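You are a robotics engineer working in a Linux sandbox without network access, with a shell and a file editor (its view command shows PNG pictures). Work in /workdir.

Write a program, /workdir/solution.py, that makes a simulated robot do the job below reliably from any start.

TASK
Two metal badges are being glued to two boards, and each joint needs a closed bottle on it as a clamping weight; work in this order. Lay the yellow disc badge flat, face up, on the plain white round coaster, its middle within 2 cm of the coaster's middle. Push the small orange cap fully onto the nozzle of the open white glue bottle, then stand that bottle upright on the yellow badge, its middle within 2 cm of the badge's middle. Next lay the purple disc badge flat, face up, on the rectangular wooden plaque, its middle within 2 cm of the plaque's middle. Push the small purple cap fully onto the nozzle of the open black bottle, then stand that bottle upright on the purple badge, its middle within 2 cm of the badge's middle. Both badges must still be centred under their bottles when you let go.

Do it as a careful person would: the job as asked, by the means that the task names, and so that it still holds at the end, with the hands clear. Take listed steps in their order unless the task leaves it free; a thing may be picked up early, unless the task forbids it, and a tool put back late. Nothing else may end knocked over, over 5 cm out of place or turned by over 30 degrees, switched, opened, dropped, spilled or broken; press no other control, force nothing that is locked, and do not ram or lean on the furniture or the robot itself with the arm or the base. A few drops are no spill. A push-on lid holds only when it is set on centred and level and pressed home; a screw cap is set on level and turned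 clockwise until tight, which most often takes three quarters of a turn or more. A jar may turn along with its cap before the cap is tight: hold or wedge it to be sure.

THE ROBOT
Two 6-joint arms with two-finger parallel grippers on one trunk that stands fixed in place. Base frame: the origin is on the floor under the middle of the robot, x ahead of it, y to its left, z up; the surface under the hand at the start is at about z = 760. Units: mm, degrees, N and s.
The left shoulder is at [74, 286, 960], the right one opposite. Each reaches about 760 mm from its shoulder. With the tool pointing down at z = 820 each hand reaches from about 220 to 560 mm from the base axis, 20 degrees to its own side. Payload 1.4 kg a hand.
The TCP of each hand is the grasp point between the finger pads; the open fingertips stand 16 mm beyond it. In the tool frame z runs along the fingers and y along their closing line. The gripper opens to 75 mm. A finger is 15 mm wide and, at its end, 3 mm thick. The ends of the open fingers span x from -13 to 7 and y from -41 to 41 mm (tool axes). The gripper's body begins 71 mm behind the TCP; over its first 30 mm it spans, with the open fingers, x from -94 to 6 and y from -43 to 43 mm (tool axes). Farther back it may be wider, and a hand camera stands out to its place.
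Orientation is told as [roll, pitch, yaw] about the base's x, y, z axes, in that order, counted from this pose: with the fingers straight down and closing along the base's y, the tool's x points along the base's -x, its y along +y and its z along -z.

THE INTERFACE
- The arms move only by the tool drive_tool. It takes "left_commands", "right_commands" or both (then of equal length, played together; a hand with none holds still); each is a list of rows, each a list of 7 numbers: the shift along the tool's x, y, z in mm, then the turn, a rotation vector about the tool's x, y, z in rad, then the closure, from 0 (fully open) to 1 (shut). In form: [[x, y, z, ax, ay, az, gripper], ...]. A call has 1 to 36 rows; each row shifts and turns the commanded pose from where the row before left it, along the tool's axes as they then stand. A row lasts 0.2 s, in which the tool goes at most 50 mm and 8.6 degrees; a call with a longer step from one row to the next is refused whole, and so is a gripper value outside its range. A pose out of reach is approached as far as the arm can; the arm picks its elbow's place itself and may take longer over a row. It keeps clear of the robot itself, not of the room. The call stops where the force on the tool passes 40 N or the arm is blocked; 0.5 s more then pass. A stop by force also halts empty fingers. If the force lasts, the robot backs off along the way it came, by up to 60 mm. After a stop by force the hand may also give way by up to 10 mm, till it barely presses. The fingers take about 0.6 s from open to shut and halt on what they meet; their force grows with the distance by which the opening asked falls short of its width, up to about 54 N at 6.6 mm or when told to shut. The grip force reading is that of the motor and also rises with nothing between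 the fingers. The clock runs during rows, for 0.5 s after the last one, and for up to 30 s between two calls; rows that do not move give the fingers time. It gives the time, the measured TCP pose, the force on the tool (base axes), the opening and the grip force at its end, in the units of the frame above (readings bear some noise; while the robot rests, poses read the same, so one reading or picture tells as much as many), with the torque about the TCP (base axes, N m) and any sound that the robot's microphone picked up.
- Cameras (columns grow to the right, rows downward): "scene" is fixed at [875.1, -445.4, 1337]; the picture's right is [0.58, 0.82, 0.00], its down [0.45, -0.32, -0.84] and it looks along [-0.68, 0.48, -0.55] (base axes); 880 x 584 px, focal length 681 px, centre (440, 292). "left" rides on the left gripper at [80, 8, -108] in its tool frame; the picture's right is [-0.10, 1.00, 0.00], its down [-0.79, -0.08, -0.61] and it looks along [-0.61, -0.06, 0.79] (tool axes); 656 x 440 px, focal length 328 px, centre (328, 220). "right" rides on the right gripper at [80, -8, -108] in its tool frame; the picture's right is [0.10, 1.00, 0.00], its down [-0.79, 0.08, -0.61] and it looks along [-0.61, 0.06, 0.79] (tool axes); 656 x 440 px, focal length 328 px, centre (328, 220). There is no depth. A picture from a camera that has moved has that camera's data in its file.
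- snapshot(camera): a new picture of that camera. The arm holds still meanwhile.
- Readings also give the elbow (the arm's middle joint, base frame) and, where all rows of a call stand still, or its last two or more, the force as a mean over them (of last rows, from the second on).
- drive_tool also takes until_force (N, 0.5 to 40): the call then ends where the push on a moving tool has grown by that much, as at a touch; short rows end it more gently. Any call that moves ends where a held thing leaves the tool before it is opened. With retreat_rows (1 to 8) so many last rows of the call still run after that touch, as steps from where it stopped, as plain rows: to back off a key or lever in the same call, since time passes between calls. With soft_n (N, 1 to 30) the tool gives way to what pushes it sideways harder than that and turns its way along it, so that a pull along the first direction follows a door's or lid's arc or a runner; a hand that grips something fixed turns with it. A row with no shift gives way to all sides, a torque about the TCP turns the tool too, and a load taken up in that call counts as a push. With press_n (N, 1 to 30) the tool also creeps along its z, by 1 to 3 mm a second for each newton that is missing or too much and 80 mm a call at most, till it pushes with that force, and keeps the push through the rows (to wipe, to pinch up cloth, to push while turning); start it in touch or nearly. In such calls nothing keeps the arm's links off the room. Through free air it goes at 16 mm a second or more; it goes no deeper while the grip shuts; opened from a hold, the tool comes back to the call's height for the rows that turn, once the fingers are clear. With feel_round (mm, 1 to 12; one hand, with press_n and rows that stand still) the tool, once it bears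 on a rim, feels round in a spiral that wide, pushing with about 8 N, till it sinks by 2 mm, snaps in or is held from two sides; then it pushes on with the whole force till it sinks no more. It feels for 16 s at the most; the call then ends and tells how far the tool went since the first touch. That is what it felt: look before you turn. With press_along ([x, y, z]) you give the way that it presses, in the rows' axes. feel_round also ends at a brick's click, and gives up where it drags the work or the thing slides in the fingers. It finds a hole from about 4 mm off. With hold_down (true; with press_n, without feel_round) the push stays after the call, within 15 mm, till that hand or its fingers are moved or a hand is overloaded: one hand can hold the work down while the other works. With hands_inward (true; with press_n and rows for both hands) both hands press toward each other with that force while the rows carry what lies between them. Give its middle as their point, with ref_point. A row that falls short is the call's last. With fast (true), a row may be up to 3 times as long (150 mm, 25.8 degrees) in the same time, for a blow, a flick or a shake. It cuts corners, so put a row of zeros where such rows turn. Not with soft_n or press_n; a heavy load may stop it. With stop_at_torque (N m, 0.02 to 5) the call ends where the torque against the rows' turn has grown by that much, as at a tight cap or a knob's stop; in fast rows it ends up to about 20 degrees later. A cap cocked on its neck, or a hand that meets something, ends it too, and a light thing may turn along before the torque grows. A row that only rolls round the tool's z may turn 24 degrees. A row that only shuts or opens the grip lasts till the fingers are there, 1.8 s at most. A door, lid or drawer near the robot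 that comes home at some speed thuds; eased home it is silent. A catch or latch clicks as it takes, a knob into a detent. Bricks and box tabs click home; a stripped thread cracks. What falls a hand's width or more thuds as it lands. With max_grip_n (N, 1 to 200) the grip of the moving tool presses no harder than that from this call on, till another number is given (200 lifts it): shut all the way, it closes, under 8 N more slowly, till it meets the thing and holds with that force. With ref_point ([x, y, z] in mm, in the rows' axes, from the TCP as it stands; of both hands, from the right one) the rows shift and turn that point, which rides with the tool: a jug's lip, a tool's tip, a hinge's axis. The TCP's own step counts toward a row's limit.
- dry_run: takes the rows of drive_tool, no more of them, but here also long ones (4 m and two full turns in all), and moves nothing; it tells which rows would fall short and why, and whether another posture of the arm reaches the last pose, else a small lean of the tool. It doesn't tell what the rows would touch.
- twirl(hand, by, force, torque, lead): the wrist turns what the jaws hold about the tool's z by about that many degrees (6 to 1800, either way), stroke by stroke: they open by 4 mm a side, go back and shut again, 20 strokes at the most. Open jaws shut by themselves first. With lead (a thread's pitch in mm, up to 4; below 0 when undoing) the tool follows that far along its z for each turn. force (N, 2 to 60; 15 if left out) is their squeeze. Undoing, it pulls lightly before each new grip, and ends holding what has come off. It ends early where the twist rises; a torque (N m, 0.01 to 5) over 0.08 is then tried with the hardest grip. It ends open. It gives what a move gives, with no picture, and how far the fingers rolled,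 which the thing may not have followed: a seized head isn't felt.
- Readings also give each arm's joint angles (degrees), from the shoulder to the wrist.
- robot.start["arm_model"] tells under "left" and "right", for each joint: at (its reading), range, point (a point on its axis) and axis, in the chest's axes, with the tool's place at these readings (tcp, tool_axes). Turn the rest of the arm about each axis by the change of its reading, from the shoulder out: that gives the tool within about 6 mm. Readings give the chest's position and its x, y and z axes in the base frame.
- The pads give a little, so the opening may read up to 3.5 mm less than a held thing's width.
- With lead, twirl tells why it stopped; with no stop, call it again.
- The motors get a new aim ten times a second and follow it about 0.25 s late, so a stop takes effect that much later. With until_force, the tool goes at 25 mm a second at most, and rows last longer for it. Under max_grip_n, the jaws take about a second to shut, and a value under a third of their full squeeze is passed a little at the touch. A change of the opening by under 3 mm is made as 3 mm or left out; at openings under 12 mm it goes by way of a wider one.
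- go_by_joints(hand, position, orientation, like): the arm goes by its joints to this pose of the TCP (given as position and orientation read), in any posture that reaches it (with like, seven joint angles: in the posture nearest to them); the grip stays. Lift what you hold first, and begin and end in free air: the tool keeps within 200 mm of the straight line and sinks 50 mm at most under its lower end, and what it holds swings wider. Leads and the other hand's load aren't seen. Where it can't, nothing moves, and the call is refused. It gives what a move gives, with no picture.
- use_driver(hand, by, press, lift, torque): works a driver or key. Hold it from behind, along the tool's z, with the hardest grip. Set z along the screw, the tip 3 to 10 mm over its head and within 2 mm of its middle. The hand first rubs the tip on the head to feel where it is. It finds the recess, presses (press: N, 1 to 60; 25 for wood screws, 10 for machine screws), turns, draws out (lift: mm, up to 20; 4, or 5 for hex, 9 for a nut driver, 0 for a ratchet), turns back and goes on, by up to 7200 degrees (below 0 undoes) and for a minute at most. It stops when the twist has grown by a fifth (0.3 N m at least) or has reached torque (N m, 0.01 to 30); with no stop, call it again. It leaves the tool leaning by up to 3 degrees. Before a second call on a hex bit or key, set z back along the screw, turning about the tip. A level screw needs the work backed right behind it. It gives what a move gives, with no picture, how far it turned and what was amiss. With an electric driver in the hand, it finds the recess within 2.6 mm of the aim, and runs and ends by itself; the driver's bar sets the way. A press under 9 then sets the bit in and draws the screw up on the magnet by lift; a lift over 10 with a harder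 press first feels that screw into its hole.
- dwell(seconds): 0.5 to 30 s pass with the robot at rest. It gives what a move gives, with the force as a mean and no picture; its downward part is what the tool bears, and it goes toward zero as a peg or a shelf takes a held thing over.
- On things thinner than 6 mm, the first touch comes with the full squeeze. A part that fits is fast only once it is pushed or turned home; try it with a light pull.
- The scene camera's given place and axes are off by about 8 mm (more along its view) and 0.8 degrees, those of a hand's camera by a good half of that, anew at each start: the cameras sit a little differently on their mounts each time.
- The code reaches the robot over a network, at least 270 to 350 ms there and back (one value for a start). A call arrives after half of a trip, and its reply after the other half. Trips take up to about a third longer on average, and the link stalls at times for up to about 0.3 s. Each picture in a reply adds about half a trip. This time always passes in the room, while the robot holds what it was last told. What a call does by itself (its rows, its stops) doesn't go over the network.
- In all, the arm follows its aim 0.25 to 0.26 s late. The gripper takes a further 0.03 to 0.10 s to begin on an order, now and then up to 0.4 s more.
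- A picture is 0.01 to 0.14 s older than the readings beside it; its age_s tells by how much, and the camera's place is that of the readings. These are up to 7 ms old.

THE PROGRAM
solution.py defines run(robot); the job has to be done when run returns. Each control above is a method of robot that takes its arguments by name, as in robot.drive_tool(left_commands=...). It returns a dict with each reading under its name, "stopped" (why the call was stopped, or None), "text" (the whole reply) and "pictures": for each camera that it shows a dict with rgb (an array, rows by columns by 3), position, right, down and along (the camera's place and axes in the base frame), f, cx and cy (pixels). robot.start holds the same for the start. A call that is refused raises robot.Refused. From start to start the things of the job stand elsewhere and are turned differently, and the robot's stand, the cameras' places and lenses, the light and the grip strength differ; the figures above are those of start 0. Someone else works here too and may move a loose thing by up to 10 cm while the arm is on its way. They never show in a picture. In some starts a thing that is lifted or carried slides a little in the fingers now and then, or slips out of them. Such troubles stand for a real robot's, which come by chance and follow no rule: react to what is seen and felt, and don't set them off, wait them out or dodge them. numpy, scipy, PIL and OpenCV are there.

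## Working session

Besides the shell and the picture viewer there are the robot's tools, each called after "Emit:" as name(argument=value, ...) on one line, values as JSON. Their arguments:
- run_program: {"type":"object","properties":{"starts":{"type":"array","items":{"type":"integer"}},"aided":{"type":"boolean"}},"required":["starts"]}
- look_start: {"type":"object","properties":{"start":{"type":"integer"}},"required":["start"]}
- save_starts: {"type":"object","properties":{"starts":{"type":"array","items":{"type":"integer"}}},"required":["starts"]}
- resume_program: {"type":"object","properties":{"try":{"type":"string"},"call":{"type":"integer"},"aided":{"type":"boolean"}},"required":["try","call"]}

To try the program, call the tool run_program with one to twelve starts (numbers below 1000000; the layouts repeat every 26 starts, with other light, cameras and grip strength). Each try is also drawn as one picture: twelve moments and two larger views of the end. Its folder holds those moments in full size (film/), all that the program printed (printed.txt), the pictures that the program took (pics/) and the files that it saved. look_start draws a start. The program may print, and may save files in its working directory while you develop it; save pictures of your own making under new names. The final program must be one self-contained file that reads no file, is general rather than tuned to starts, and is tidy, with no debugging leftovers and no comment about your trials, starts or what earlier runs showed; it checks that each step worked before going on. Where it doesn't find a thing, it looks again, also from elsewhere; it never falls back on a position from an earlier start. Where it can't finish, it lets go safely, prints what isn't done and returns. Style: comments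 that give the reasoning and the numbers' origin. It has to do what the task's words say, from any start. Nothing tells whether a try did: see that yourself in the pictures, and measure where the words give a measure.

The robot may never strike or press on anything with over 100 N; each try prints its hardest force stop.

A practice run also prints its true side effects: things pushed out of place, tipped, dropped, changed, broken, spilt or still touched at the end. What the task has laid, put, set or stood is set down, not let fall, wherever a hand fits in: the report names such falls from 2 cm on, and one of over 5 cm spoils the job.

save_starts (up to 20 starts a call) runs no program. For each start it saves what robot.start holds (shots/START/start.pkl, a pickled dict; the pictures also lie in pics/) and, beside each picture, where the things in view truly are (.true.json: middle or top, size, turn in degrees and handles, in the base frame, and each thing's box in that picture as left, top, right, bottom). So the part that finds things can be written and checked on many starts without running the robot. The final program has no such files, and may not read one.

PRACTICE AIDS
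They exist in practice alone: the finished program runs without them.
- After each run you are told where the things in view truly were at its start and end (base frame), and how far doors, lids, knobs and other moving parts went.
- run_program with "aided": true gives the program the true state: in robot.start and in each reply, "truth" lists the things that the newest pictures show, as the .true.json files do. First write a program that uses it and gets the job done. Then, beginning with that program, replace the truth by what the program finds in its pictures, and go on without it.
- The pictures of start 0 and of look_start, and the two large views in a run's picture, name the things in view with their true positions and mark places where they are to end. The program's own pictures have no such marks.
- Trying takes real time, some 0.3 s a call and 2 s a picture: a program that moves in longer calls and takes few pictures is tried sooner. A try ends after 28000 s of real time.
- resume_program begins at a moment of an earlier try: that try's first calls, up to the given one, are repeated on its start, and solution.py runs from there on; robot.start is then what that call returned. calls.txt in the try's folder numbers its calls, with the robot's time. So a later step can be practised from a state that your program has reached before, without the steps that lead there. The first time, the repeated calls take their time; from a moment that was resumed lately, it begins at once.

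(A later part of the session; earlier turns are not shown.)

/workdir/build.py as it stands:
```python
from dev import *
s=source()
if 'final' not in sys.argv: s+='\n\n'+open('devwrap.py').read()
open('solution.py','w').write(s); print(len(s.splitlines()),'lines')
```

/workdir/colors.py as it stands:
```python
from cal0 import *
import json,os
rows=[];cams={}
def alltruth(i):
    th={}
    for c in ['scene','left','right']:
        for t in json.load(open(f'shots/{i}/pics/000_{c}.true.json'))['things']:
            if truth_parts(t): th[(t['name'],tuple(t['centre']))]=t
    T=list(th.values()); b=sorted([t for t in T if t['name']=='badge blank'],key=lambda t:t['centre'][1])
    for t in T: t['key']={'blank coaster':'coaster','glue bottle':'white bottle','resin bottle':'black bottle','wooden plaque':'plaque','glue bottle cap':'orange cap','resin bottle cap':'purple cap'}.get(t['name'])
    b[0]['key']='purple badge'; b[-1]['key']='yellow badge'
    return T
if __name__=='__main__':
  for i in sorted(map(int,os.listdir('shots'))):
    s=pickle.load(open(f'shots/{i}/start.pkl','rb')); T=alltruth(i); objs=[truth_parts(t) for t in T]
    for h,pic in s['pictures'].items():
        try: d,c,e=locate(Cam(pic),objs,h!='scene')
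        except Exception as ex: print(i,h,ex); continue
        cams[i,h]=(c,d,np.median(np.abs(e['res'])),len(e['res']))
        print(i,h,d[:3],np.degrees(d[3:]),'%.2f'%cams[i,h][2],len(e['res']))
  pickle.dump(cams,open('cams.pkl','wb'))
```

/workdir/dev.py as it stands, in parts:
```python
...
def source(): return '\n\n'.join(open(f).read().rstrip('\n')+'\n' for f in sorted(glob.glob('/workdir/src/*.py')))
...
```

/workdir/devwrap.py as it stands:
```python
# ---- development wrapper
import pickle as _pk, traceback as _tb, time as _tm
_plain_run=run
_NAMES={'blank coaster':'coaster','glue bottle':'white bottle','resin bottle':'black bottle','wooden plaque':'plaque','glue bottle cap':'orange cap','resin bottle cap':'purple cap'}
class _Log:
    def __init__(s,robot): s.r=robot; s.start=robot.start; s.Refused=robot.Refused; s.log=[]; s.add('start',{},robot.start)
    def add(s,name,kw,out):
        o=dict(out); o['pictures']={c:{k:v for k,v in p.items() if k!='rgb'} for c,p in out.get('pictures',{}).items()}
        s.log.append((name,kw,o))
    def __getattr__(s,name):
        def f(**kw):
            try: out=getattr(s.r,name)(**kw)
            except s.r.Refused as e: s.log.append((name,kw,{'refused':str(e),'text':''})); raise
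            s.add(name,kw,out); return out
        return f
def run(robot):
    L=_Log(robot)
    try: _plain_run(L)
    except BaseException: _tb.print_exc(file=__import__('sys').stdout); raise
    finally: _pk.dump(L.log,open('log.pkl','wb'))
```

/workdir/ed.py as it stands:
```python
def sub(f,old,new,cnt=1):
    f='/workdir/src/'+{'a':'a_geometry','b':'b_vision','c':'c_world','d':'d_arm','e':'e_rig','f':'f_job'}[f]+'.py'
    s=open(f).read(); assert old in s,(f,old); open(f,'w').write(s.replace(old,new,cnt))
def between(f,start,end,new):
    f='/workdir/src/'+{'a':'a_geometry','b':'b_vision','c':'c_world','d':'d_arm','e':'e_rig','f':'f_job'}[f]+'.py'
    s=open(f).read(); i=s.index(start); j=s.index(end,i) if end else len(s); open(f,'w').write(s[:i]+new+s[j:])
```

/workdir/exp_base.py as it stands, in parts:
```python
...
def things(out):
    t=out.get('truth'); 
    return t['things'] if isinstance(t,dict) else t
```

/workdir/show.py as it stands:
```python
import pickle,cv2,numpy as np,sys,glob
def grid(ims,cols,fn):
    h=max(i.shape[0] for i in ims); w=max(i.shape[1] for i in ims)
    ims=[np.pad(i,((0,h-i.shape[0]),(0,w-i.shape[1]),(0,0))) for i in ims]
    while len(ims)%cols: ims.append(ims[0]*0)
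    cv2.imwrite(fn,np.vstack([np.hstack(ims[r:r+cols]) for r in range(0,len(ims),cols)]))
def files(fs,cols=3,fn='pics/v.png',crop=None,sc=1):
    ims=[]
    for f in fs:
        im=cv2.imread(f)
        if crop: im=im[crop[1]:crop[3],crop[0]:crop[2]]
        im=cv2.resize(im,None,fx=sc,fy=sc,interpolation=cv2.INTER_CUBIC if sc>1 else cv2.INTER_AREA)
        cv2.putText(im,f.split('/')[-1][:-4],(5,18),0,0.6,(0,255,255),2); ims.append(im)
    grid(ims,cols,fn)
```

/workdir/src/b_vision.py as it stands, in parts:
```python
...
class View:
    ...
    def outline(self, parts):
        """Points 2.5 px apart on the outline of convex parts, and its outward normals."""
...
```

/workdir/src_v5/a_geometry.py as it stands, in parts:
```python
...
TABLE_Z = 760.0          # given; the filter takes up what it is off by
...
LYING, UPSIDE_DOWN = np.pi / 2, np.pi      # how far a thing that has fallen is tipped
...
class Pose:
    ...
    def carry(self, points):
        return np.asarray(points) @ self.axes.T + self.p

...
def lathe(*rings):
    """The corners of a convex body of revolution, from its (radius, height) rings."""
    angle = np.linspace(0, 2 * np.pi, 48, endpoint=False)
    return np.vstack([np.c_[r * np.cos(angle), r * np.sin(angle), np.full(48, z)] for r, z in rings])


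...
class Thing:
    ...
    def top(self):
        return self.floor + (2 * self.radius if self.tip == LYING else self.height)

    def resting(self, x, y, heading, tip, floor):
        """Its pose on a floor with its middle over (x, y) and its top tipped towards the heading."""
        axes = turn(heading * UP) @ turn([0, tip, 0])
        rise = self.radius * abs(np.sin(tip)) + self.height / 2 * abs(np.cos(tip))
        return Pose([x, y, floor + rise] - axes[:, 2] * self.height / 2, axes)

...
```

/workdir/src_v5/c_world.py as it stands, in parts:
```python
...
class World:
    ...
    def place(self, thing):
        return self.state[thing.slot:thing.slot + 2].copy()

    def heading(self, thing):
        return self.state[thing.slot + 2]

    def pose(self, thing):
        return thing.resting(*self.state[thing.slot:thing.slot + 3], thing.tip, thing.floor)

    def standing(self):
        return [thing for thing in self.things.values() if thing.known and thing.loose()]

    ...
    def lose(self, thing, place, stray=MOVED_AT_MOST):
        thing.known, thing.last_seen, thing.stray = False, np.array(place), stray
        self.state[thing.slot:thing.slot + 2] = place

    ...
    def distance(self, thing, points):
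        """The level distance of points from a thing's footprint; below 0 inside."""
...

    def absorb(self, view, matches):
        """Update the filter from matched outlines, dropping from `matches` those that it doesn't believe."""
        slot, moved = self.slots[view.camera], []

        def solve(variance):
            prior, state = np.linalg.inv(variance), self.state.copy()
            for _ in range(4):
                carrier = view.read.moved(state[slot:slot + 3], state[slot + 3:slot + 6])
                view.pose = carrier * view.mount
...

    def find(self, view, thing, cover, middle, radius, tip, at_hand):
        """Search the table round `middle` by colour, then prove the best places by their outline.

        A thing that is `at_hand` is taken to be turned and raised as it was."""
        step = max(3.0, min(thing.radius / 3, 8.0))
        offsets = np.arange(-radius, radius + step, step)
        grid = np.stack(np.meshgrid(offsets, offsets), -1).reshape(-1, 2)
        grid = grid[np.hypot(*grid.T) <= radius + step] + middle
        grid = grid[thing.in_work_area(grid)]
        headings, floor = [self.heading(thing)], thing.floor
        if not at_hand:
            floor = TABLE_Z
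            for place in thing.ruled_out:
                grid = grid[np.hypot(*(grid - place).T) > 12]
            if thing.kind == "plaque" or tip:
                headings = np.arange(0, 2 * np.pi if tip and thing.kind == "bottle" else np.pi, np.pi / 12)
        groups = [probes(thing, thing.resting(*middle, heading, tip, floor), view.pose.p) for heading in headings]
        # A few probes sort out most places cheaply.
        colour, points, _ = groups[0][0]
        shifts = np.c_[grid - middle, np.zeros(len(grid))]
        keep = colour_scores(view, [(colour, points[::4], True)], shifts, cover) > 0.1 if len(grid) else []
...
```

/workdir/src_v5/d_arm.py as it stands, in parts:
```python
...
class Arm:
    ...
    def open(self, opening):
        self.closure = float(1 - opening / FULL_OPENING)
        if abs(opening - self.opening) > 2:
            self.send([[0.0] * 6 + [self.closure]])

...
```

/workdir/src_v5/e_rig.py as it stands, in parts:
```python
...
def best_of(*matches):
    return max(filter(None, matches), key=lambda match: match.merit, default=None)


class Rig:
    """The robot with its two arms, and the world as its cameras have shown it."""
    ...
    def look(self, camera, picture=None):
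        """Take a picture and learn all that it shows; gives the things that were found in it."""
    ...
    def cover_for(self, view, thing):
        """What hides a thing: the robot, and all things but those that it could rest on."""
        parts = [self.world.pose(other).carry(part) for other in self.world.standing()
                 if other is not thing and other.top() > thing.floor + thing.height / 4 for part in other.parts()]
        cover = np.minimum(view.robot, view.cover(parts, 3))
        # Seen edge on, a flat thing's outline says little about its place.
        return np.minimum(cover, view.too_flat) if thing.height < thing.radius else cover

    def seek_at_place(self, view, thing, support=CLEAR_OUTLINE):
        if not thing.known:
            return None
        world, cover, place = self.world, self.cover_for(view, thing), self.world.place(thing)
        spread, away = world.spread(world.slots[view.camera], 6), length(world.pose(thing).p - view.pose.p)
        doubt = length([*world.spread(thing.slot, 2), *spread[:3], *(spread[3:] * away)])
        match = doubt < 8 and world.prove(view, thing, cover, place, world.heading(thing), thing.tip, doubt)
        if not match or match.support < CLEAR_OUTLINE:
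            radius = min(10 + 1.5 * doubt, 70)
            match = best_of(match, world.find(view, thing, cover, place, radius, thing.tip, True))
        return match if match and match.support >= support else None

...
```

View /workdir/pics/v.png

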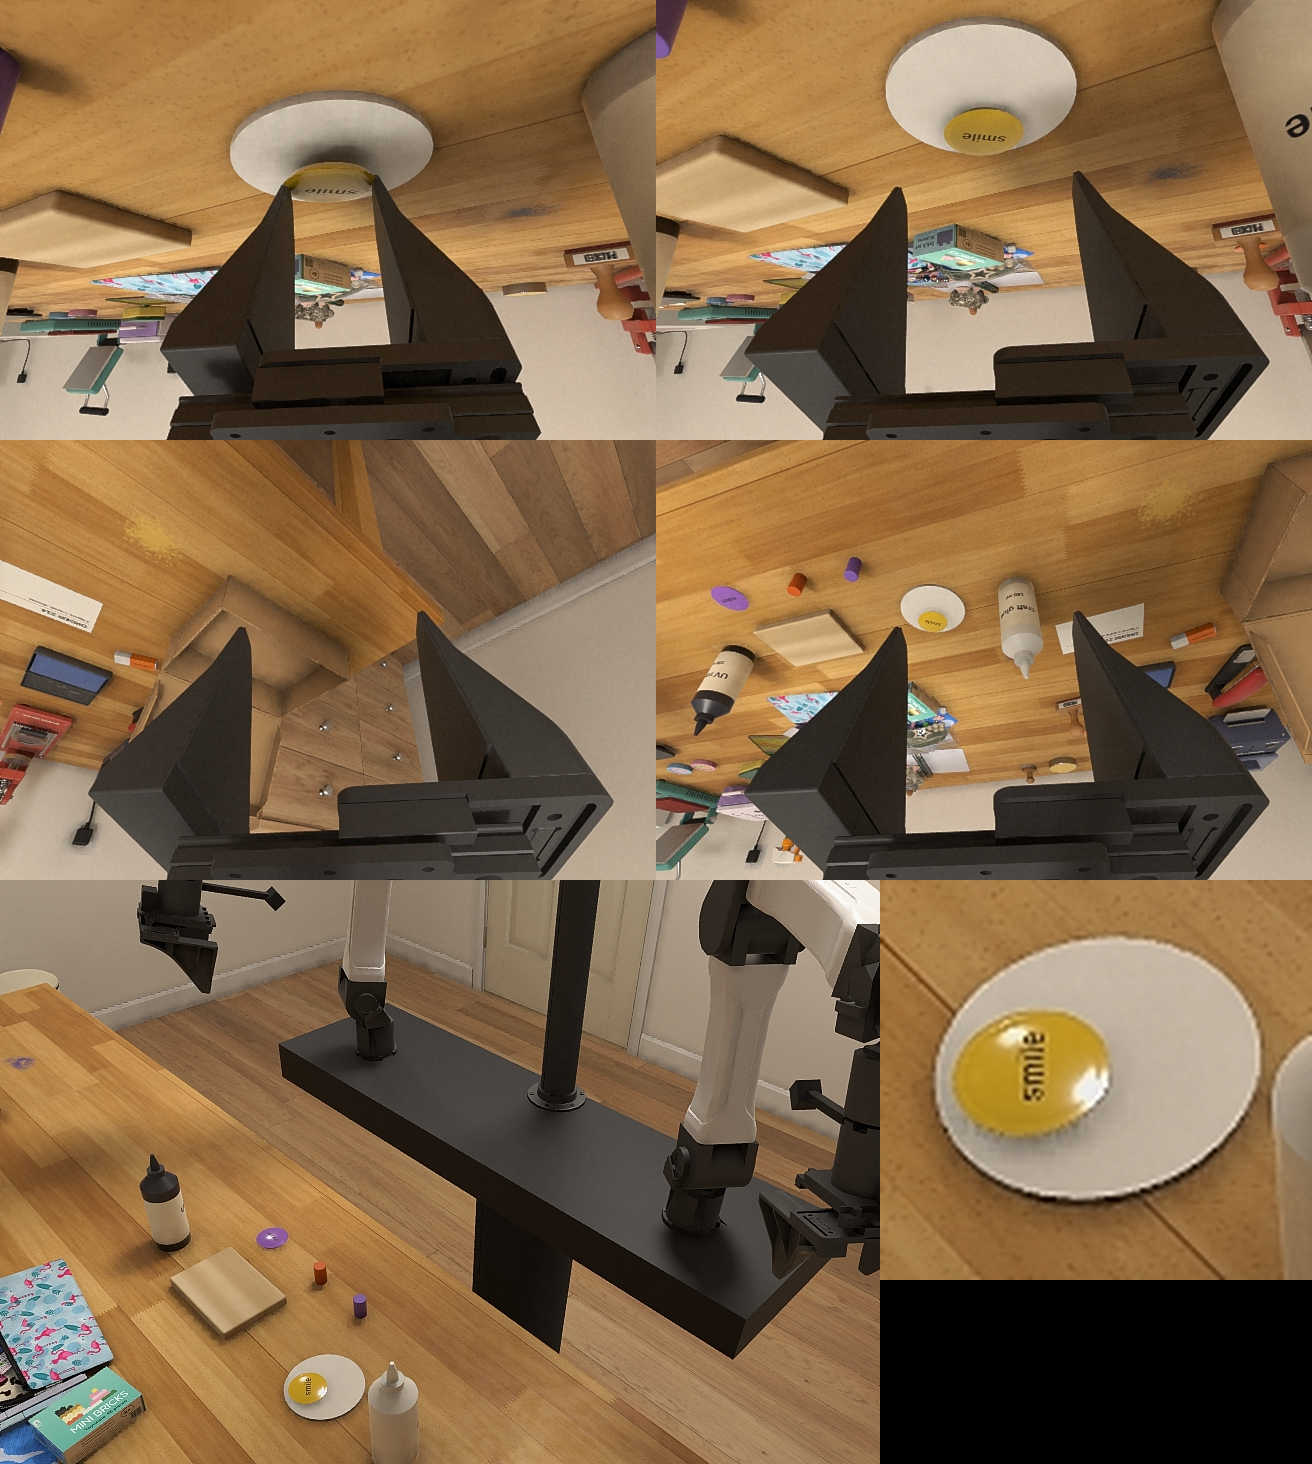

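```bash
cd /workdir && cat inject.py; echo ------; cat t_moved.py; echo ------; cat t_fallen.py; echo -----; cat ed.py; echo ----; cat t_survey.py; cat runs/034_start301/pics/046_left.json
```

```text
"""Build a dev solution in which my own wrapper opens the fingers once, to practise recovery.
usage: inject.py START:thing:nth_send:fraction[:extra] ..."""
from dev import *
plan={}
for a in sys.argv[1:]:
    f=a.split(':'); s=pickle.load(open(f'shots/{f[0]}/start.pkl','rb'))
    plan.setdefault(tuple(round(v) for v in s['left_position'][:2]),[]).append((f[1].replace('_',' '),int(f[2]),float(f[3]),float(f[4]) if len(f)>4 else 0))
W=open('devwrap.py').read()+f'''
_PLAN={plan!r}
_log_run=run
def run(robot):
    p=np.array(robot.start['left_position'][:2]); key=min(_PLAN,key=lambda k:np.hypot(*(p-k))); todo=list(_PLAN[key]); count={{}}
    class R:
        start=robot.start; Refused=robot.Refused; arm=None
        def __getattr__(s,n): return getattr(robot,n)
        def drive_tool(s,**kw):
            arm=R.arm
            if arm.held:
                n=arm.held.name; count[n]=count.get(n,0)+1
                for t in todo:
                    if t[0]==n and t[1]==count[n]:
                        k=arm.hand+'_commands'; rows=[list(r) for r in kw[k]]; a=int(t[2]*len(rows))
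                        rows+=[[0.0]*6+[1.0] for _ in range(max(0,min(36,a+9)-len(rows)))]
                        for r in rows[a:a+4]: r[6]=max(0.0,1-(arm.opening+(t[3] or 20))/75)
                        kw[k]=rows; print('INJECTED drop of',n,'row',a,'of',len(rows))
            return robot.drive_tool(**kw)
    send=Arm.send
    def s2(self,rows,**k): R.arm=self; return send(self,rows,**k)
    Arm.send=s2
    _log_run(R())
'''
open('solution.py','w').write(source()+'\n\n'+W); print(plan)
------
"""Planner coverage for things that someone has moved, with a perfect kinematic robot.  SEED N [thing]"""
import sys; ARG=sys.argv[1:]; sys.argv=['x','cap','1','0']
import io,contextlib
with contextlib.redirect_stdout(io.StringIO()): exec(open('t_fallen.py').read())
def shut(s,f): s.opening=2*J.cur.radius-1
Arm.shut=shut
def press(s,*a): s.heard='snap'
Arm.press=press
otake=Job.take
def take(s,arm,thing,*a,**k):
    s.cur=thing; s.notes.append(arm.hand[0]+':'+''.join(w[0] for w in thing.name.split())+thing.name[-1]+'%d'%np.degrees(np.arctan2(abs(a[0].axes[0,2]),abs(a[0].axes[2,2]))))
    return otake(s,arm,thing,*a,**k)
Sim.take=take
def look(s,camera,picture=None):
    if picture: return Job.look(s,camera,picture) if not s.ready else None
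    for t in s.things.values():
        if t.loose(): t.known=True
    for t in s.world.standing(): t.floor=s.world.floor_at(s.world.place(t),t)
    return set(s.world.standing())
Sim.look=look
def foot(W,t):
    return W.pose(t).carry(block(np.linspace(-65,65,14),np.linspace(-45,45,10),(0,)) if t.kind=='plaque' else lathe((t.radius+2.5*(t.kind=='badge'),0),(0,0)))
def trial(i,name,shift,spin,verbose=False):
    global J
    st=pickle.load(open(f'shots/{i}/start.pkl','rb')); J=Sim(Fake(st)); J.ready=False; J.notes=[]
    for c in ('scene','left','right'): J.look(c,st['pictures'][c])
    J.ready=True; T=J.things; W=J.world
    for t in T.values(): W.variance[t.slot:t.slot+3,:]=0; W.variance[:,t.slot:t.slot+3]=0; W.doubt(t.slot,[1,1,.01])
    t=T[name]; k=int(name in JOINTS[1])
    if k:
        b,bo,c,bt=JOINTS[0]; W.put(T[b],W.place(T[bo]),spread=1); T[c].bottle,T[bt].cap=T[bt],T[c]; W.put(T[bt],W.place(T[bo]),spread=1)
    b,bo,c,bt=JOINTS[k]
    if name in (c,bt): T[b].taken_from=W.place(T[b]); W.put(T[b],W.place(T[bo]),spread=1)
    X=W.place(T['plaque'])[0]; W.put(t,W.place(t)+shift,W.heading(t)+spin,spread=1); pts=foot(W,t)
    if pts[:,0].min()<X-205 or pts[:,0].max()>X+140 or any(W.distance(o,pts).min()<5 for o in W.standing() if o is not t): return None
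    if not k:
        # only the first joint
        full=J.undone; J.undone=lambda:[s for s in full() if s[0].name in JOINTS[0]]
    out=io.StringIO(); t0=time.time()
    with contextlib.redirect_stdout(out):
        try: J.work()
        except LookupError as e: print('LOST',e)
    sb=[l[9:] for l in out.getvalue().split('\n') if l.startswith('Setback')]
    ok=not J.undone()
    print('OK ' if ok else 'BAD',(i,name,[round(v) for v in shift],round(spin,2)),' '.join(J.notes[:9]),len(sb),sb[:2],'%.0fs'%(time.time()-t0),flush=True)
    if verbose: print(out.getvalue())
    return ok
MOST_STEPS=12
if __name__=='__main__' and ARG:
    if ARG[0].startswith('('):
        for a in ARG: i,n,s,sp=eval(a); trial(i,n,np.array(s),sp,True)
    else:
        rng=np.random.default_rng(int(ARG[0])); res=[]
        while len(res)<int(ARG[1]):
            name=rng.choice([n for n in THINGS if len(ARG)<3 or ARG[2] in n])
            r=trial(int(rng.integers(26)),str(name),np.round(rng.uniform(55,100)*level(rng.uniform(0,6.283))[:2]),round(rng.uniform(-.4,.4),2))
            if r is not None: res.append(r)
        print(sum(res),len(res))
------
"""Planner coverage for fallen things, with a perfect kinematic robot."""
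from dev import *
exec(source()); from colors import alltruth
np.set_printoptions(precision=0,suppress=True,linewidth=200)
class Fake:
    def __init__(s,st): s.start=st
class Sim(Job):
    def look(s,camera,picture=None): return Job.look(s,camera,picture) if picture else set(s.world.standing())
    def see(s,arm,thing): pass
    def glance(s,arm,thing): pass
    def lower(s,arm,pose,early=()): arm.move(pose)
def move(s,*goals,pace=0,touching=False):
    a=s.angles
    for g in goals: a=s.reach(g,a)
    s.arrive(s.linkage.forward(a)[0],a)
Arm.move=move; Arm.relax=lambda s:None; Arm.settle=lambda s,g,t:None
def op(s,o): s.opening=o
Arm.open=op
def shut(s,f): s.opening=2*J.cur.radius-1
_ot=Job.take
def _take(s,arm,thing,*a,**k): s.cur=thing; return _ot(s,arm,thing,*a,**k)
Sim.take=_take
Arm.shut=shut
import io,contextlib
rng=np.random.default_rng(int(sys.argv[2])); kind=sys.argv[1]; res=[]
for n in range(int(sys.argv[3])):
    i=rng.integers(26); st=pickle.load(open(f'shots/{i}/start.pkl','rb')); J=Sim(Fake(st))
    for c in ('scene','left','right'): J.look(c,st['pictures'][c])
    T=J.things; W=J.world; second=rng.random()<.5
    for k,(b,bo,c,bt) in enumerate(JOINTS[:1+second]):
        W.put(T[b],W.place(T[bo]),spread=1)
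        if kind=='bottle' or k<second: T[c].bottle,T[bt].cap=T[bt],T[c]
        if k<second: W.put(T[bt],W.place(T[bo]),spread=1)
    CUR=T[c] if kind=='cap' else T[bt]; a,b_=W.place(CUR),W.place(T[bt] if kind=='cap' else T[bo]); CUR.taken_from=a
    tip=UPSIDE_DOWN if kind=='cap' and rng.random()<.15 else LYING
    while True:
        h=rng.uniform(0,2*np.pi); p=a+(b_-a)*rng.random()*(.7 if kind=='bottle' else 1)+rng.normal(0,25,2)+(kind=='bottle')*85*level(h)[:2]
        W.put(CUR,p,h,tip,spread=1); pts=W.pose(CUR).carry(np.vstack(CUR.parts()))
        if all(W.distance(o,pts).min()>0 for o in W.standing() if o is not CUR): break
    log=[]; t0=time.time()
    for k in range(6):
        try:
            with contextlib.redirect_stdout(io.StringIO()):
                held=[x for x in J.arms.values() if x.held]
                J.put_aside(held[0]) if held else J.set_right(CUR)
            log.append('%d@%d'%(np.degrees(CUR.tip),np.degrees(W.heading(CUR))%360))
        except Setback as e:
            log.append(str(e)[-26:]); J.setbacks+=1; CUR.known=True
        if CUR.loose() and not CUR.tip: break
    ok=CUR.loose() and not CUR.tip; res.append(ok)
    print('OK ' if ok else 'BAD',i,CUR.name,p,'tip %d h %d'%(np.degrees(tip),np.degrees(h)),log[:4],'%.0fs'%(time.time()-t0),flush=True)
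print(sum(res),len(res))
-----
def sub(f,old,new,cnt=1):
    f='/workdir/src/'+{'a':'a_geometry','b':'b_vision','c':'c_world','d':'d_arm','e':'e_rig','f':'f_job'}[f]+'.py'
    s=open(f).read(); assert old in s,(f,old); open(f,'w').write(s.replace(old,new,cnt))
def between(f,start,end,new):
    f='/workdir/src/'+{'a':'a_geometry','b':'b_vision','c':'c_world','d':'d_arm','e':'e_rig','f':'f_job'}[f]+'.py'
    s=open(f).read(); i=s.index(start); j=s.index(end,i) if end else len(s); open(f,'w').write(s[:i]+new+s[j:])
----
from dev import *
exec(source())
from show import grid
from colors import alltruth
np.set_printoptions(precision=1,suppress=True,linewidth=190)
class Fake:
    def __init__(s,st): s.start=st
starts=list(map(int,sys.argv[1:])) or sorted(map(int,os.listdir('shots')))
for i in starts:
    s=pickle.load(open(f'shots/{i}/start.pkl','rb')); T={t['key']:np.array(t['centre'][:2]) for t in alltruth(i)}
    t0=time.time(); rig=Rig(Fake(s)); pass
    n=[]
    for c in ('scene','left','right'): n.append(len(rig.look(c,s['pictures'][c])))
    E={k:rig.world.place(t)-T[k] for k,t in rig.things.items() if t.known and k in T}
    m=np.median(list(E.values()),0)
    print(i,all(a.mount_found for a in rig.arms.values()),n,'off',m,'unknown',[k for k,t in rig.things.items() if not t.known],{k:(e-m).round(0).tolist() for k,e in E.items() if length(e-m)>3},'%.1fs'%(time.time()-t0))
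{"position": [205.0, 282.7, 1106.1], "right": [0.26, 0.9654, 0.0213], "down": [0.6022, -0.1794, 0.7779], "along": [0.7547, -0.1895, -0.628], "f": 328.4, "cx": 328.0, "cy": 220.0, "age_s": 0.033}
```

Emit:
save_starts(starts=[301])

```text
shots/301: start.pkl, pics/000_scene.true.json, pics/000_right.true.json, pics/000_left.true.json
```

```bash
cd /workdir && grep -n "cover_for\|floor_at" src/*.py
```

```text
src/c_world.py:84:        thing.floor = self.floor_at(place, thing)
src/c_world.py:106:    def floor_at(self, place, thing):
src/c_world.py:206:        guess = thing.resting(*place, heading, tip, self.floor_at(place, thing))
src/e_rig.py:70:                thing.floor = world.floor_at(world.place(thing), thing)
src/e_rig.py:73:    def cover_for(self, view, thing):
src/e_rig.py:84:        world, cover, place = self.world, self.cover_for(view, thing), self.world.place(thing)
src/e_rig.py:95:        cover, pose = self.cover_for(view, thing), self.world.pose(thing)
src/e_rig.py:104:        world, cover = self.world, self.cover_for(view, thing)
```

```bash
cd /workdir && cat > t_301.py <<'E'
from dev import *
from PIL import Image
exec(source())
np.set_printoptions(precision=1,suppress=True,linewidth=190)
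class Fake:
    def __init__(s,st): s.start=st
s=pickle.load(open('shots/301/start.pkl','rb'))
for n in ('044_scene','046_left','036_left'):
    rig=Rig(Fake(s))
    for c in ('scene','left','right'): rig.look(c,s['pictures'][c])
    b=rig.things['yellow badge']; b.touched=True; rig.world.lose(b,[500,130])
    p=json.load(open(f'runs/034_start301/pics/{n}.json')); p['rgb']=np.array(Image.open(f'runs/034_start301/pics/{n}.png').convert('RGB'))
    cam=n.split('_')[1]
    seen=rig.look(cam,p); v=rig.views[cam]
    pts=b.resting(517,123,0,0,764).carry(lathe((15,5)))
    print(n,[t.name for t in seen],b.known,rig.world.place(b),b.floor)
E
python3 t_301.py
```

```text
044_scene ['orange cap', 'white bottle', 'purple badge', 'plaque', 'purple cap', 'black bottle', 'coaster'] False [500. 130.] 760.0
046_left ['white bottle', 'black bottle', 'orange cap', 'purple cap', 'purple badge', 'coaster', 'plaque'] False [502.2 132.4] 760.0
036_left ['plaque', 'coaster'] False [503.1 131.2] 760.0
```

```bash
cd /workdir && cp -r src src_v6 && python3 - <<'E'
import sys; sys.path.insert(0,'/workdir')
from ed import *
between('c','    def floor_at(self, place, thing):','    def absorb(','''    def carriers(self, thing):
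        """What a thing may come to rest on: boards carry all else, badges carry caps and bottles."""
        kinds = {"coaster": (), "plaque": (), "badge": ("coaster", "plaque")}.get(
            thing.kind, ("coaster", "plaque", "badge"))
        return [other for other in self.standing() if other.kind in kinds]

    def floor_at(self, places, thing):
        """The height at which a thing would rest at a place, or at each of many."""
        tops = [other.top() * (self.distance(other, places) < 0) for other in self.carriers(thing)]
        return np.max([np.full(np.shape(places)[:-1], TABLE_Z)] + tops, axis=0)

''')
sub('c','''    def find(self, view, thing, cover, middle, radius, tip, at_hand):
        """Search the table round `middle` by colour, then prove the best places by their outline.

        A thing that is `at_hand` is taken to be turned and raised as it was."""''','''    def find(self, view, thing, cover, middle, radius, tip, floor=None):
        """Search one floor round `middle` by colour, then prove the best places by their outline.

        If no floor is given, the thing is taken to be turned and raised as it was."""''')
sub('c','''        headings, floor = [self.heading(thing)], thing.floor
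        if not at_hand:
            floor = TABLE_Z
''','''        headings = [self.heading(thing)]
        if floor is None:
            floor = thing.floor
        else:
            grid = grid[self.floor_at(grid, thing) == floor]
''')
sub('e','''    def cover_for(self, view, thing):
        """What hides a thing: the robot, and all things but those that it could rest on."""
        parts = [self.world.pose(other).carry(part) for other in self.world.standing()
                 if other is not thing and other.top() > thing.floor + thing.height / 4 for part in other.parts()]
''','''    def cover_for(self, view, thing, floor):
        """What hides a thing that rests at this height: the robot, and the things that stand out above it."""
        parts = [self.world.pose(other).carry(part) for other in self.world.standing()
                 if other is not thing and other.top() > floor + thing.height / 4 for part in other.parts()]
''')
sub('e','self.world, self.cover_for(view, thing), self.world.place(thing)','self.world, self.cover_for(view, thing, thing.floor), self.world.place(thing)')
sub('e','place, radius, thing.tip, True))','place, radius, thing.tip))')
sub('e','cover, pose = self.cover_for(view, thing), ','cover, pose = self.cover_for(view, thing, thing.floor), ')
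sub('e','''        world, cover = self.world, self.cover_for(view, thing)

        def search(middle, radius, merit):
            tips = (0.0, LYING) if thing.kind in ("cap", "bottle") and thing.touched else (0.0,)
            match = best_of(*(world.find(view, thing, cover, middle, radius, tip, False) for tip in tips))
''','''        world = self.world

        def search(middle, radius, merit):
            tips = (0.0, LYING) if thing.kind in ("cap", "bottle") and thing.touched else (0.0,)
            floors = {TABLE_Z, *(other.top() for other in world.carriers(thing))}
            covers = {floor: self.cover_for(view, thing, floor) for floor in sorted(floors)}
            match = best_of(*(world.find(view, thing, cover, middle, radius, tip, floor)
                              for floor, cover in covers.items() for tip in tips))
''')
E
python3 t_301.py; grep -l "slipped" runs/*/printed.txt | while read f; do echo $f $(grep -c INJECTED $f) $(grep slipped $f | tr '\n' ' '); done
```

```text
044_scene ['orange cap', 'yellow badge', 'white bottle', 'purple badge', 'plaque', 'purple cap', 'black bottle', 'coaster'] True [514.8 117.7] 764.0
046_left ['white bottle', 'black bottle', 'orange cap', 'purple cap', 'purple badge', 'coaster', 'plaque', 'yellow badge'] True [516.5 120. ] 764.0
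036_left ['yellow badge', 'plaque', 'coaster'] True [517.3 118.7] 764.0
runs/015_start14/printed.txt 1 Setback: the orange cap has slipped out of the fingers.
runs/015_start15/printed.txt 1 Setback: the orange cap has slipped out of the fingers.
runs/015_start16/printed.txt 1 Setback: the purple cap has slipped out of the fingers.
runs/015_start17/printed.txt 2 Setback: the yellow badge has slipped out of the fingers. Setback: the purple badge has slipped out of the fingers.
runs/015_start18/printed.txt 1 Setback: the white bottle has slipped out of the fingers.
runs/015_start19/printed.txt 1 Setback: the black bottle has slipped out of the fingers.
runs/016_start17/printed.txt 0 Setback: the black bottle has slipped out of the fingers.
runs/019_start115/printed.txt 0 Setback: the yellow badge has slipped out of the fingers.
runs/022_start120/printed.txt 0 Setback: the black bottle has slipped out of the fingers.
runs/032_start143/printed.txt 0 Setback: the black bottle has slipped out of the fingers.
runs/034_start301/printed.txt 0 Setback: the yellow badge has slipped out of the fingers.
runs/034_start307/printed.txt 0 Setback: the black bottle has slipped out of the fingers.
```

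```bash
cd /workdir && for r in 16:17 19:115 22:120 32:143; do echo "== $r"; python3 replay.py $r 2>&1 | grep -B4 -A4 "slipped" | cut -c1-260; done
```

```text
== 16:17
133 r t219 n5 take/move tcp [ 482.7 -267.6  866. ] miss [-3.1 -0.9 -2.9] [-0.1  0.6  0. ] F [ 0.  -0.1 -4.8] w 47.3
134 LOOK right take err [ -5.1  -8.9 -11.2  -2.8   5.    1.6] pbe[-3.5 -7.7] pe[-4.1 -7.6]  HELD err [-4.5 -6.3 -0.2] tilt true 1 est 2.3 fit [ 0.8  1.4 -1. ] sup 0.82 seen 0.76 slid False total 0.0
135 LOOK scene  err [  3.9 -10.7  -1.7   0.4   0.1  -0.1] wbe[-1.3 -7.3] pbe[-3.5 -7. ] cr[-1.6 -7.6] pe[-4.2 -7.3] 
136 r t222 n8 <genexpr>/set_down/travel/move tcp [ 490.  -246.7  903.8] miss [ -3.4 -66.   12.8] [ -0.4  -0.7 -13.6] F [ 1.8 -0.3  0.4] w 23.9 stopped in row 4 (right hand): the held thing left the tool; the commanded pose is now the measured one
Setback: the black bottle has slipped out of the fingers.
137 r t224 n1 recover/open tcp [ 490.  -247.4  903.8] went [-0.  -0.7  0. ] F [ 0.3 -0.3  0.1] w 75.0
138 r t225 n4 recover/move tcp [ 490.5 -247.9  943.6] miss [ 0.5 -0.5 -0.2] [-0.   0.2  0. ] F [-0.4 -0.3 -1.7] w 75.0
139 LOOK right recover err [ -4.7  -9.8 -11.5  -3.1   4.6   1.4] pbe[-3.6 -7.1] pe[-4.2 -7.4]  UNKNOWN ['black bottle']
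140 LOOK scene recover err [  3.8 -10.7  -1.4   0.4   0.1  -0.1] wbe[-1.4 -7.4] bbe[-5.1 -5.9] pbe[-3.5 -6.9] cr[-1.7 -7.7] pe[-4.2 -7.4] 
== 19:115
 14 l t24 n2 take/lower/move tcp [350.  329.1 777. ] miss [-1.1 -0.8  2.3] [-0.   0.3 -0. ] F [-4.8 -1.6  7.7] w 70.0
 15 l t25 n1 take/relax tcp [350.  329.4 777.8] went [0.  0.3 0.8] F [ 1.7 -0.3 -0.3] w 70.0
 16 l t28 n3 take/shut tcp [349.9 329.8 777.8] went [-0.1  0.4  0. ] F [ 0.5 -0.6  0.1] w 36.8
 17 l t31 n4 take/move tcp [350.9 329.5 790.8] miss [ 1.  -0.3 -9.1] [-0.2  0.  -0.1] F [-2.1  0.8  1.3] w 0.0 stopped in row 3 (left hand): the held thing left the tool; the commanded pose is now the measured one
Setback: the yellow badge has slipped out of the fingers.
 18 l t32 n1 recover/open tcp [350.9 329.9 790.8] went [-0.   0.4 -0. ] F [-1.2 -0.3  0.3] w 74.5
 19 l t34 n4 recover/move tcp [350.1 330.4 831. ] miss [-0.8  0.5  0.2] [-0.  -0.3 -0. ] F [-2.2 -1.2 -1.7] w 74.5
 20 LOOK left recover err [ -6.8  -1.3 -10.4  -0.2   4.3  -0.1] wbe[443.5 349.7](0.76) ybe[369.  330.8] cr[443.4 229.8] 
 21 LOOK scene recover err [-7.5 -1.  -2.  -0.1 -0.3  0.3] wbe[443.7 349.8] bbe[ 443.1 -110.1] ocp[343.3  90. ] pcp[343.4 170. ] ybe[368.8 330.6] pbe[343.  -19.8] cr[443.4 229.8] pe[442.9  29.8] 
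== 22:120
126 r t203 n6 take/move tcp [ 484.6 -162.5  865.3] miss [-2.  -0.7 -3.9] [-0.2  0.6  0.1] F [-3.4 -1.3 -6.4] w 47.5
127 LOOK right take err [-6.  -1.7 -3.8 -1.5  2.1 -0.5] pbe[496.1 -21.3] pe[495.1 -20.8]  NOFIT
128 LOOK scene  err [-11.   -2.5   0.8   0.5   0.2  -0.2] wbe[498.3 177.2] pbe[496.2 -21.2] cr[496.6 178.8] pe[494.8 -21.1] 
129 r t207 n9 <genexpr>/set_down/travel/move tcp [ 491.5 -154.3  900.8] miss [-13.8 -79.4  10. ] [ -0.   -1.  -13.5] F [8.2 1.9 1.9] w 31.9 stopped in row 4 (right hand): the held thing left the tool; the commanded pose is now the measured one
Setback: the black bottle has slipped out of the fingers.
130 r t208 n1 recover/open tcp [ 490.1 -156.4  898.5] went [-1.4 -2.1 -2.3] F [ 0.2 -0.  -0.6] w 74.5
131 r t210 n5 recover/move tcp [ 489.  -157.1  940.5] miss [-1.1 -0.7  2. ] [ 0.2 -0.3 -0.1] F [-0.3 -0.6 -2.7] w 74.5
132 LOOK right recover err [-6.5 -2.  -3.4 -1.4  1.9 -0.6] pbe[496.3 -21.1] pe[495.1 -21. ]  UNKNOWN ['black bottle']
133 LOOK scene recover err [-10.7  -2.6   0.6   0.5   0.2  -0.2] wbe[498.3 177.4] bbe[ 490.4 -161.2] pbe[496.4 -21.1] cr[496.7 178.9] pe[495. -21.] 
== 32:143
175 r t298 n6 take/move tcp [ 486.4 -215.7  866.2] miss [-1.5 -0.  -3.5] [-0.1  0.4 -0. ] F [ 0.4 -0.5 -4.9] w 47.3
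176 LOOK right take err [-2.5 -8.1 -4.5 -1.2  2.3 -0.1] pbe[498.4 -78.4] pe[499.2 -76.7]  NOFIT
177 LOOK scene  err [-0.2 -3.6 11.6 -0.3 -0.4 -0.5] wbe[505.1 122.4] cr[502.3 123.1] pe[499.1 -76.7] 
178 r t303 n9 <genexpr>/set_down/travel/move tcp [ 499.3 -188.1  904.5] miss [ -2.  -55.1  12.8] [  0.1  -1.9 -10.8] F [ 1.5  0.4 -0.3] w 20.2 stopped in row 4 (right hand): the held thing left the tool; the commanded pose is now the measured one
Setback: the black bottle has slipped out of the fingers.
179 r t304 n1 recover/open tcp [ 500.1 -187.7  904.5] went [ 0.8  0.4 -0. ] F [2.2 0.4 0.6] w 75.0
180 r t306 n4 recover/move tcp [ 500.7 -188.   944.6] miss [ 0.6 -0.2  0.1] [0.1 0.1 0.1] F [ 1.1 -0.3 -1.9] w 75.0
181 LOOK right recover err [-2.1 -8.8 -5.  -1.3  2.  -0.1] pbe[498.5 -78.1] pe[499.1 -76.9]  UNKNOWN ['black bottle']
182 LOOK scene recover err [-0.2 -3.6 11.6 -0.3 -0.4 -0.5] wbe[505.2 122.4] bbe[ 487.7 -211.9] pbe[498.4 -78.1] pe[499.1 -76.6](0.77) 
```

```bash
cd /workdir && python3 t_survey.py $(ls shots | sort -n | head -60) 2>&1 | cut -c1-200 | awk '{print}' | grep -v "unknown \[\] {}" | head -50
```

```text
5 True [8, 8, 7] off [0.6 2.8] unknown [] {'black bottle': [-3.0, 0.0]} 3.1s
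29 True [7, 7, 7] off [-5.1  3.8] unknown ['black bottle'] {} 2.1s
38 True [7, 3, 4] off [4.1 4. ] unknown ['white bottle'] {} 2.2s
2004 True [8, 8, 6] off [-1.6 -4.7] unknown [] {'black bottle': [-3.0, -0.0]} 1.2s
2006 True [6, 7, 6] off [-5.5 -0.9] unknown ['white bottle'] {} 1.8s
2007 True [7, 7, 6] off [1.3 4.6] unknown ['white bottle'] {} 2.4s
2015 True [7, 3, 6] off [-4.6  1.6] unknown ['black bottle'] {} 1.8s
```

```bash
cd /workdir && for f in runs/*/printed.txt; do if ! grep -q INJECTED $f; then grep -h "Setback" $f; fi; done | sort | uniq -c | sort -rn; ls runs | wc -l; python3 build.py
```

```text
     30 Setback: something holds the left hand up.
     28 Setback: the left hand cannot reach where it should go.
     27 Setback: the black bottle is not where it was.
     25 Setback: there is no free spot for the purple cap.
     24 Setback: no hand can take the yellow badge.
     20 Setback: the orange cap has caught on the nozzle.
     15 Setback: the yellow badge is not where it was.
     13 Setback: toppled.
     12 Setback: the yellow badge has been moved.
     10 Setback: the purple cap has caught on the nozzle.
      8 Setback: the purple badge is not where it was.
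      7 Setback: the white bottle lies where no hand can take it.
      6 Setback: the purple badge has been moved.
      6 Setback: the black bottle has slid in the fingers.
      5 Setback: the purple cap has slid in the fingers.
      5 Setback: the orange cap did not snap home.
      4 Setback: the black bottle has slipped out of the fingers.
      2 Setback: the yellow badge has slipped out of the fingers.
      2 Setback: the white bottle has slid in the fingers.
      2 Setback: the right hand has no free way.
      2 Setback: the left hand has no free way.
      2 Setback: the black bottle has been moved.
      2 <run_path>.Setback: right arm: out of reach
      2     raise Setback(f"{self.hand} arm: out of reach")
      1 Setback: the white bottle has been moved.
      1 Setback: the white bottle does not show where it should be.
      1 Setback: the purple cap is the other way round.
      1 Setback: the orange cap is the other way round.
      1 Setback: the left hand meets nothing where it should.
      1 Setback: the coaster is not where it was.
      1 Setback: the black bottle is where no hand can take it.
136
1802 lines
```

Emit:
run_program(starts=[301], aided=true)

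```text
start 301: the program ran to its end; ended at 237 s after 147 calls; force stops 0; side effects: none; picture: runs/036_start301/film.png
truly, at the start (base frame, mm): badge blank middle [410.0, 170.0, 763.0], turned -90.0 degrees; blank coaster middle [500.0, 130.0, 762.0], turned -90.0 degrees; glue bottle middle [500.0, 250.0, 832.0], turned -90.0 degrees; badge blank middle [400.0, -120.0, 763.0], turned -90.0 degrees; wooden plaque middle [500.0, -70.0, 767.0], turned -90.0 degrees; resin bottle middle [500.0, -210.0, 832.0], turned -90.0 degrees; glue bottle cap middle [400.0, -10.0, 773.0], turned -90.0 degrees; resin bottle cap middle [400.0, 70.0, 773.0], turned -90.0 degrees; mailer box middle [500.0, 630.0, 790.0], turned -90.0 degrees; mailer lid middle [608.0, 630.0, 913.0], turned to 105.0 degrees (shut 0.0, open 115.0)
truly, at the end (base frame, mm): badge blank middle [499.0, 131.0, 767.0], turned -90.0 degrees; blank coaster middle [500.0, 130.0, 762.0], turned -90.0 degrees; glue bottle middle [500.0, 130.0, 842.0], turned -105.0 degrees; badge blank middle [498.0, -71.0, 777.0], turned -91.0 degrees; wooden plaque middle [500.0, -70.0, 767.0], turned -90.0 degrees; resin bottle middle [498.0, -71.0, 852.0], turned -74.0 degrees; glue bottle cap middle [500.0, 130.0, 905.0], turned -69.0 degrees; resin bottle cap middle [498.0, -71.0, 916.0], turned -109.0 degrees; order card middle [620.0, 360.0, 760.0], turned -86.0 degrees
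truly, parts that move: mailer lid turns from 0 (shut) to 115 (open) degrees: 105 at the start, 105 to 105 on the way, 105 at the end; flamingo pencil pouch zip slider slides from 0 (shut) to 209 (open) mm: 0 at the start, 0 to 0 on the way, 0 at the end; flamingo pencil pouch flap turns from 0 (shut) to 40 (open) degrees: -0 at the start, -0 to -0 on the way, -0 at the end
Bringing the yellow badge to the coaster.
Bringing the orange cap to the white bottle.
Bringing the white bottle to the yellow badge.
Bringing the purple badge to the plaque.
Bringing the purple cap to the black bottle.
Bringing the black bottle to the purple badge.
Done: both badges are centred on their boards, each under its closed bottle.
```

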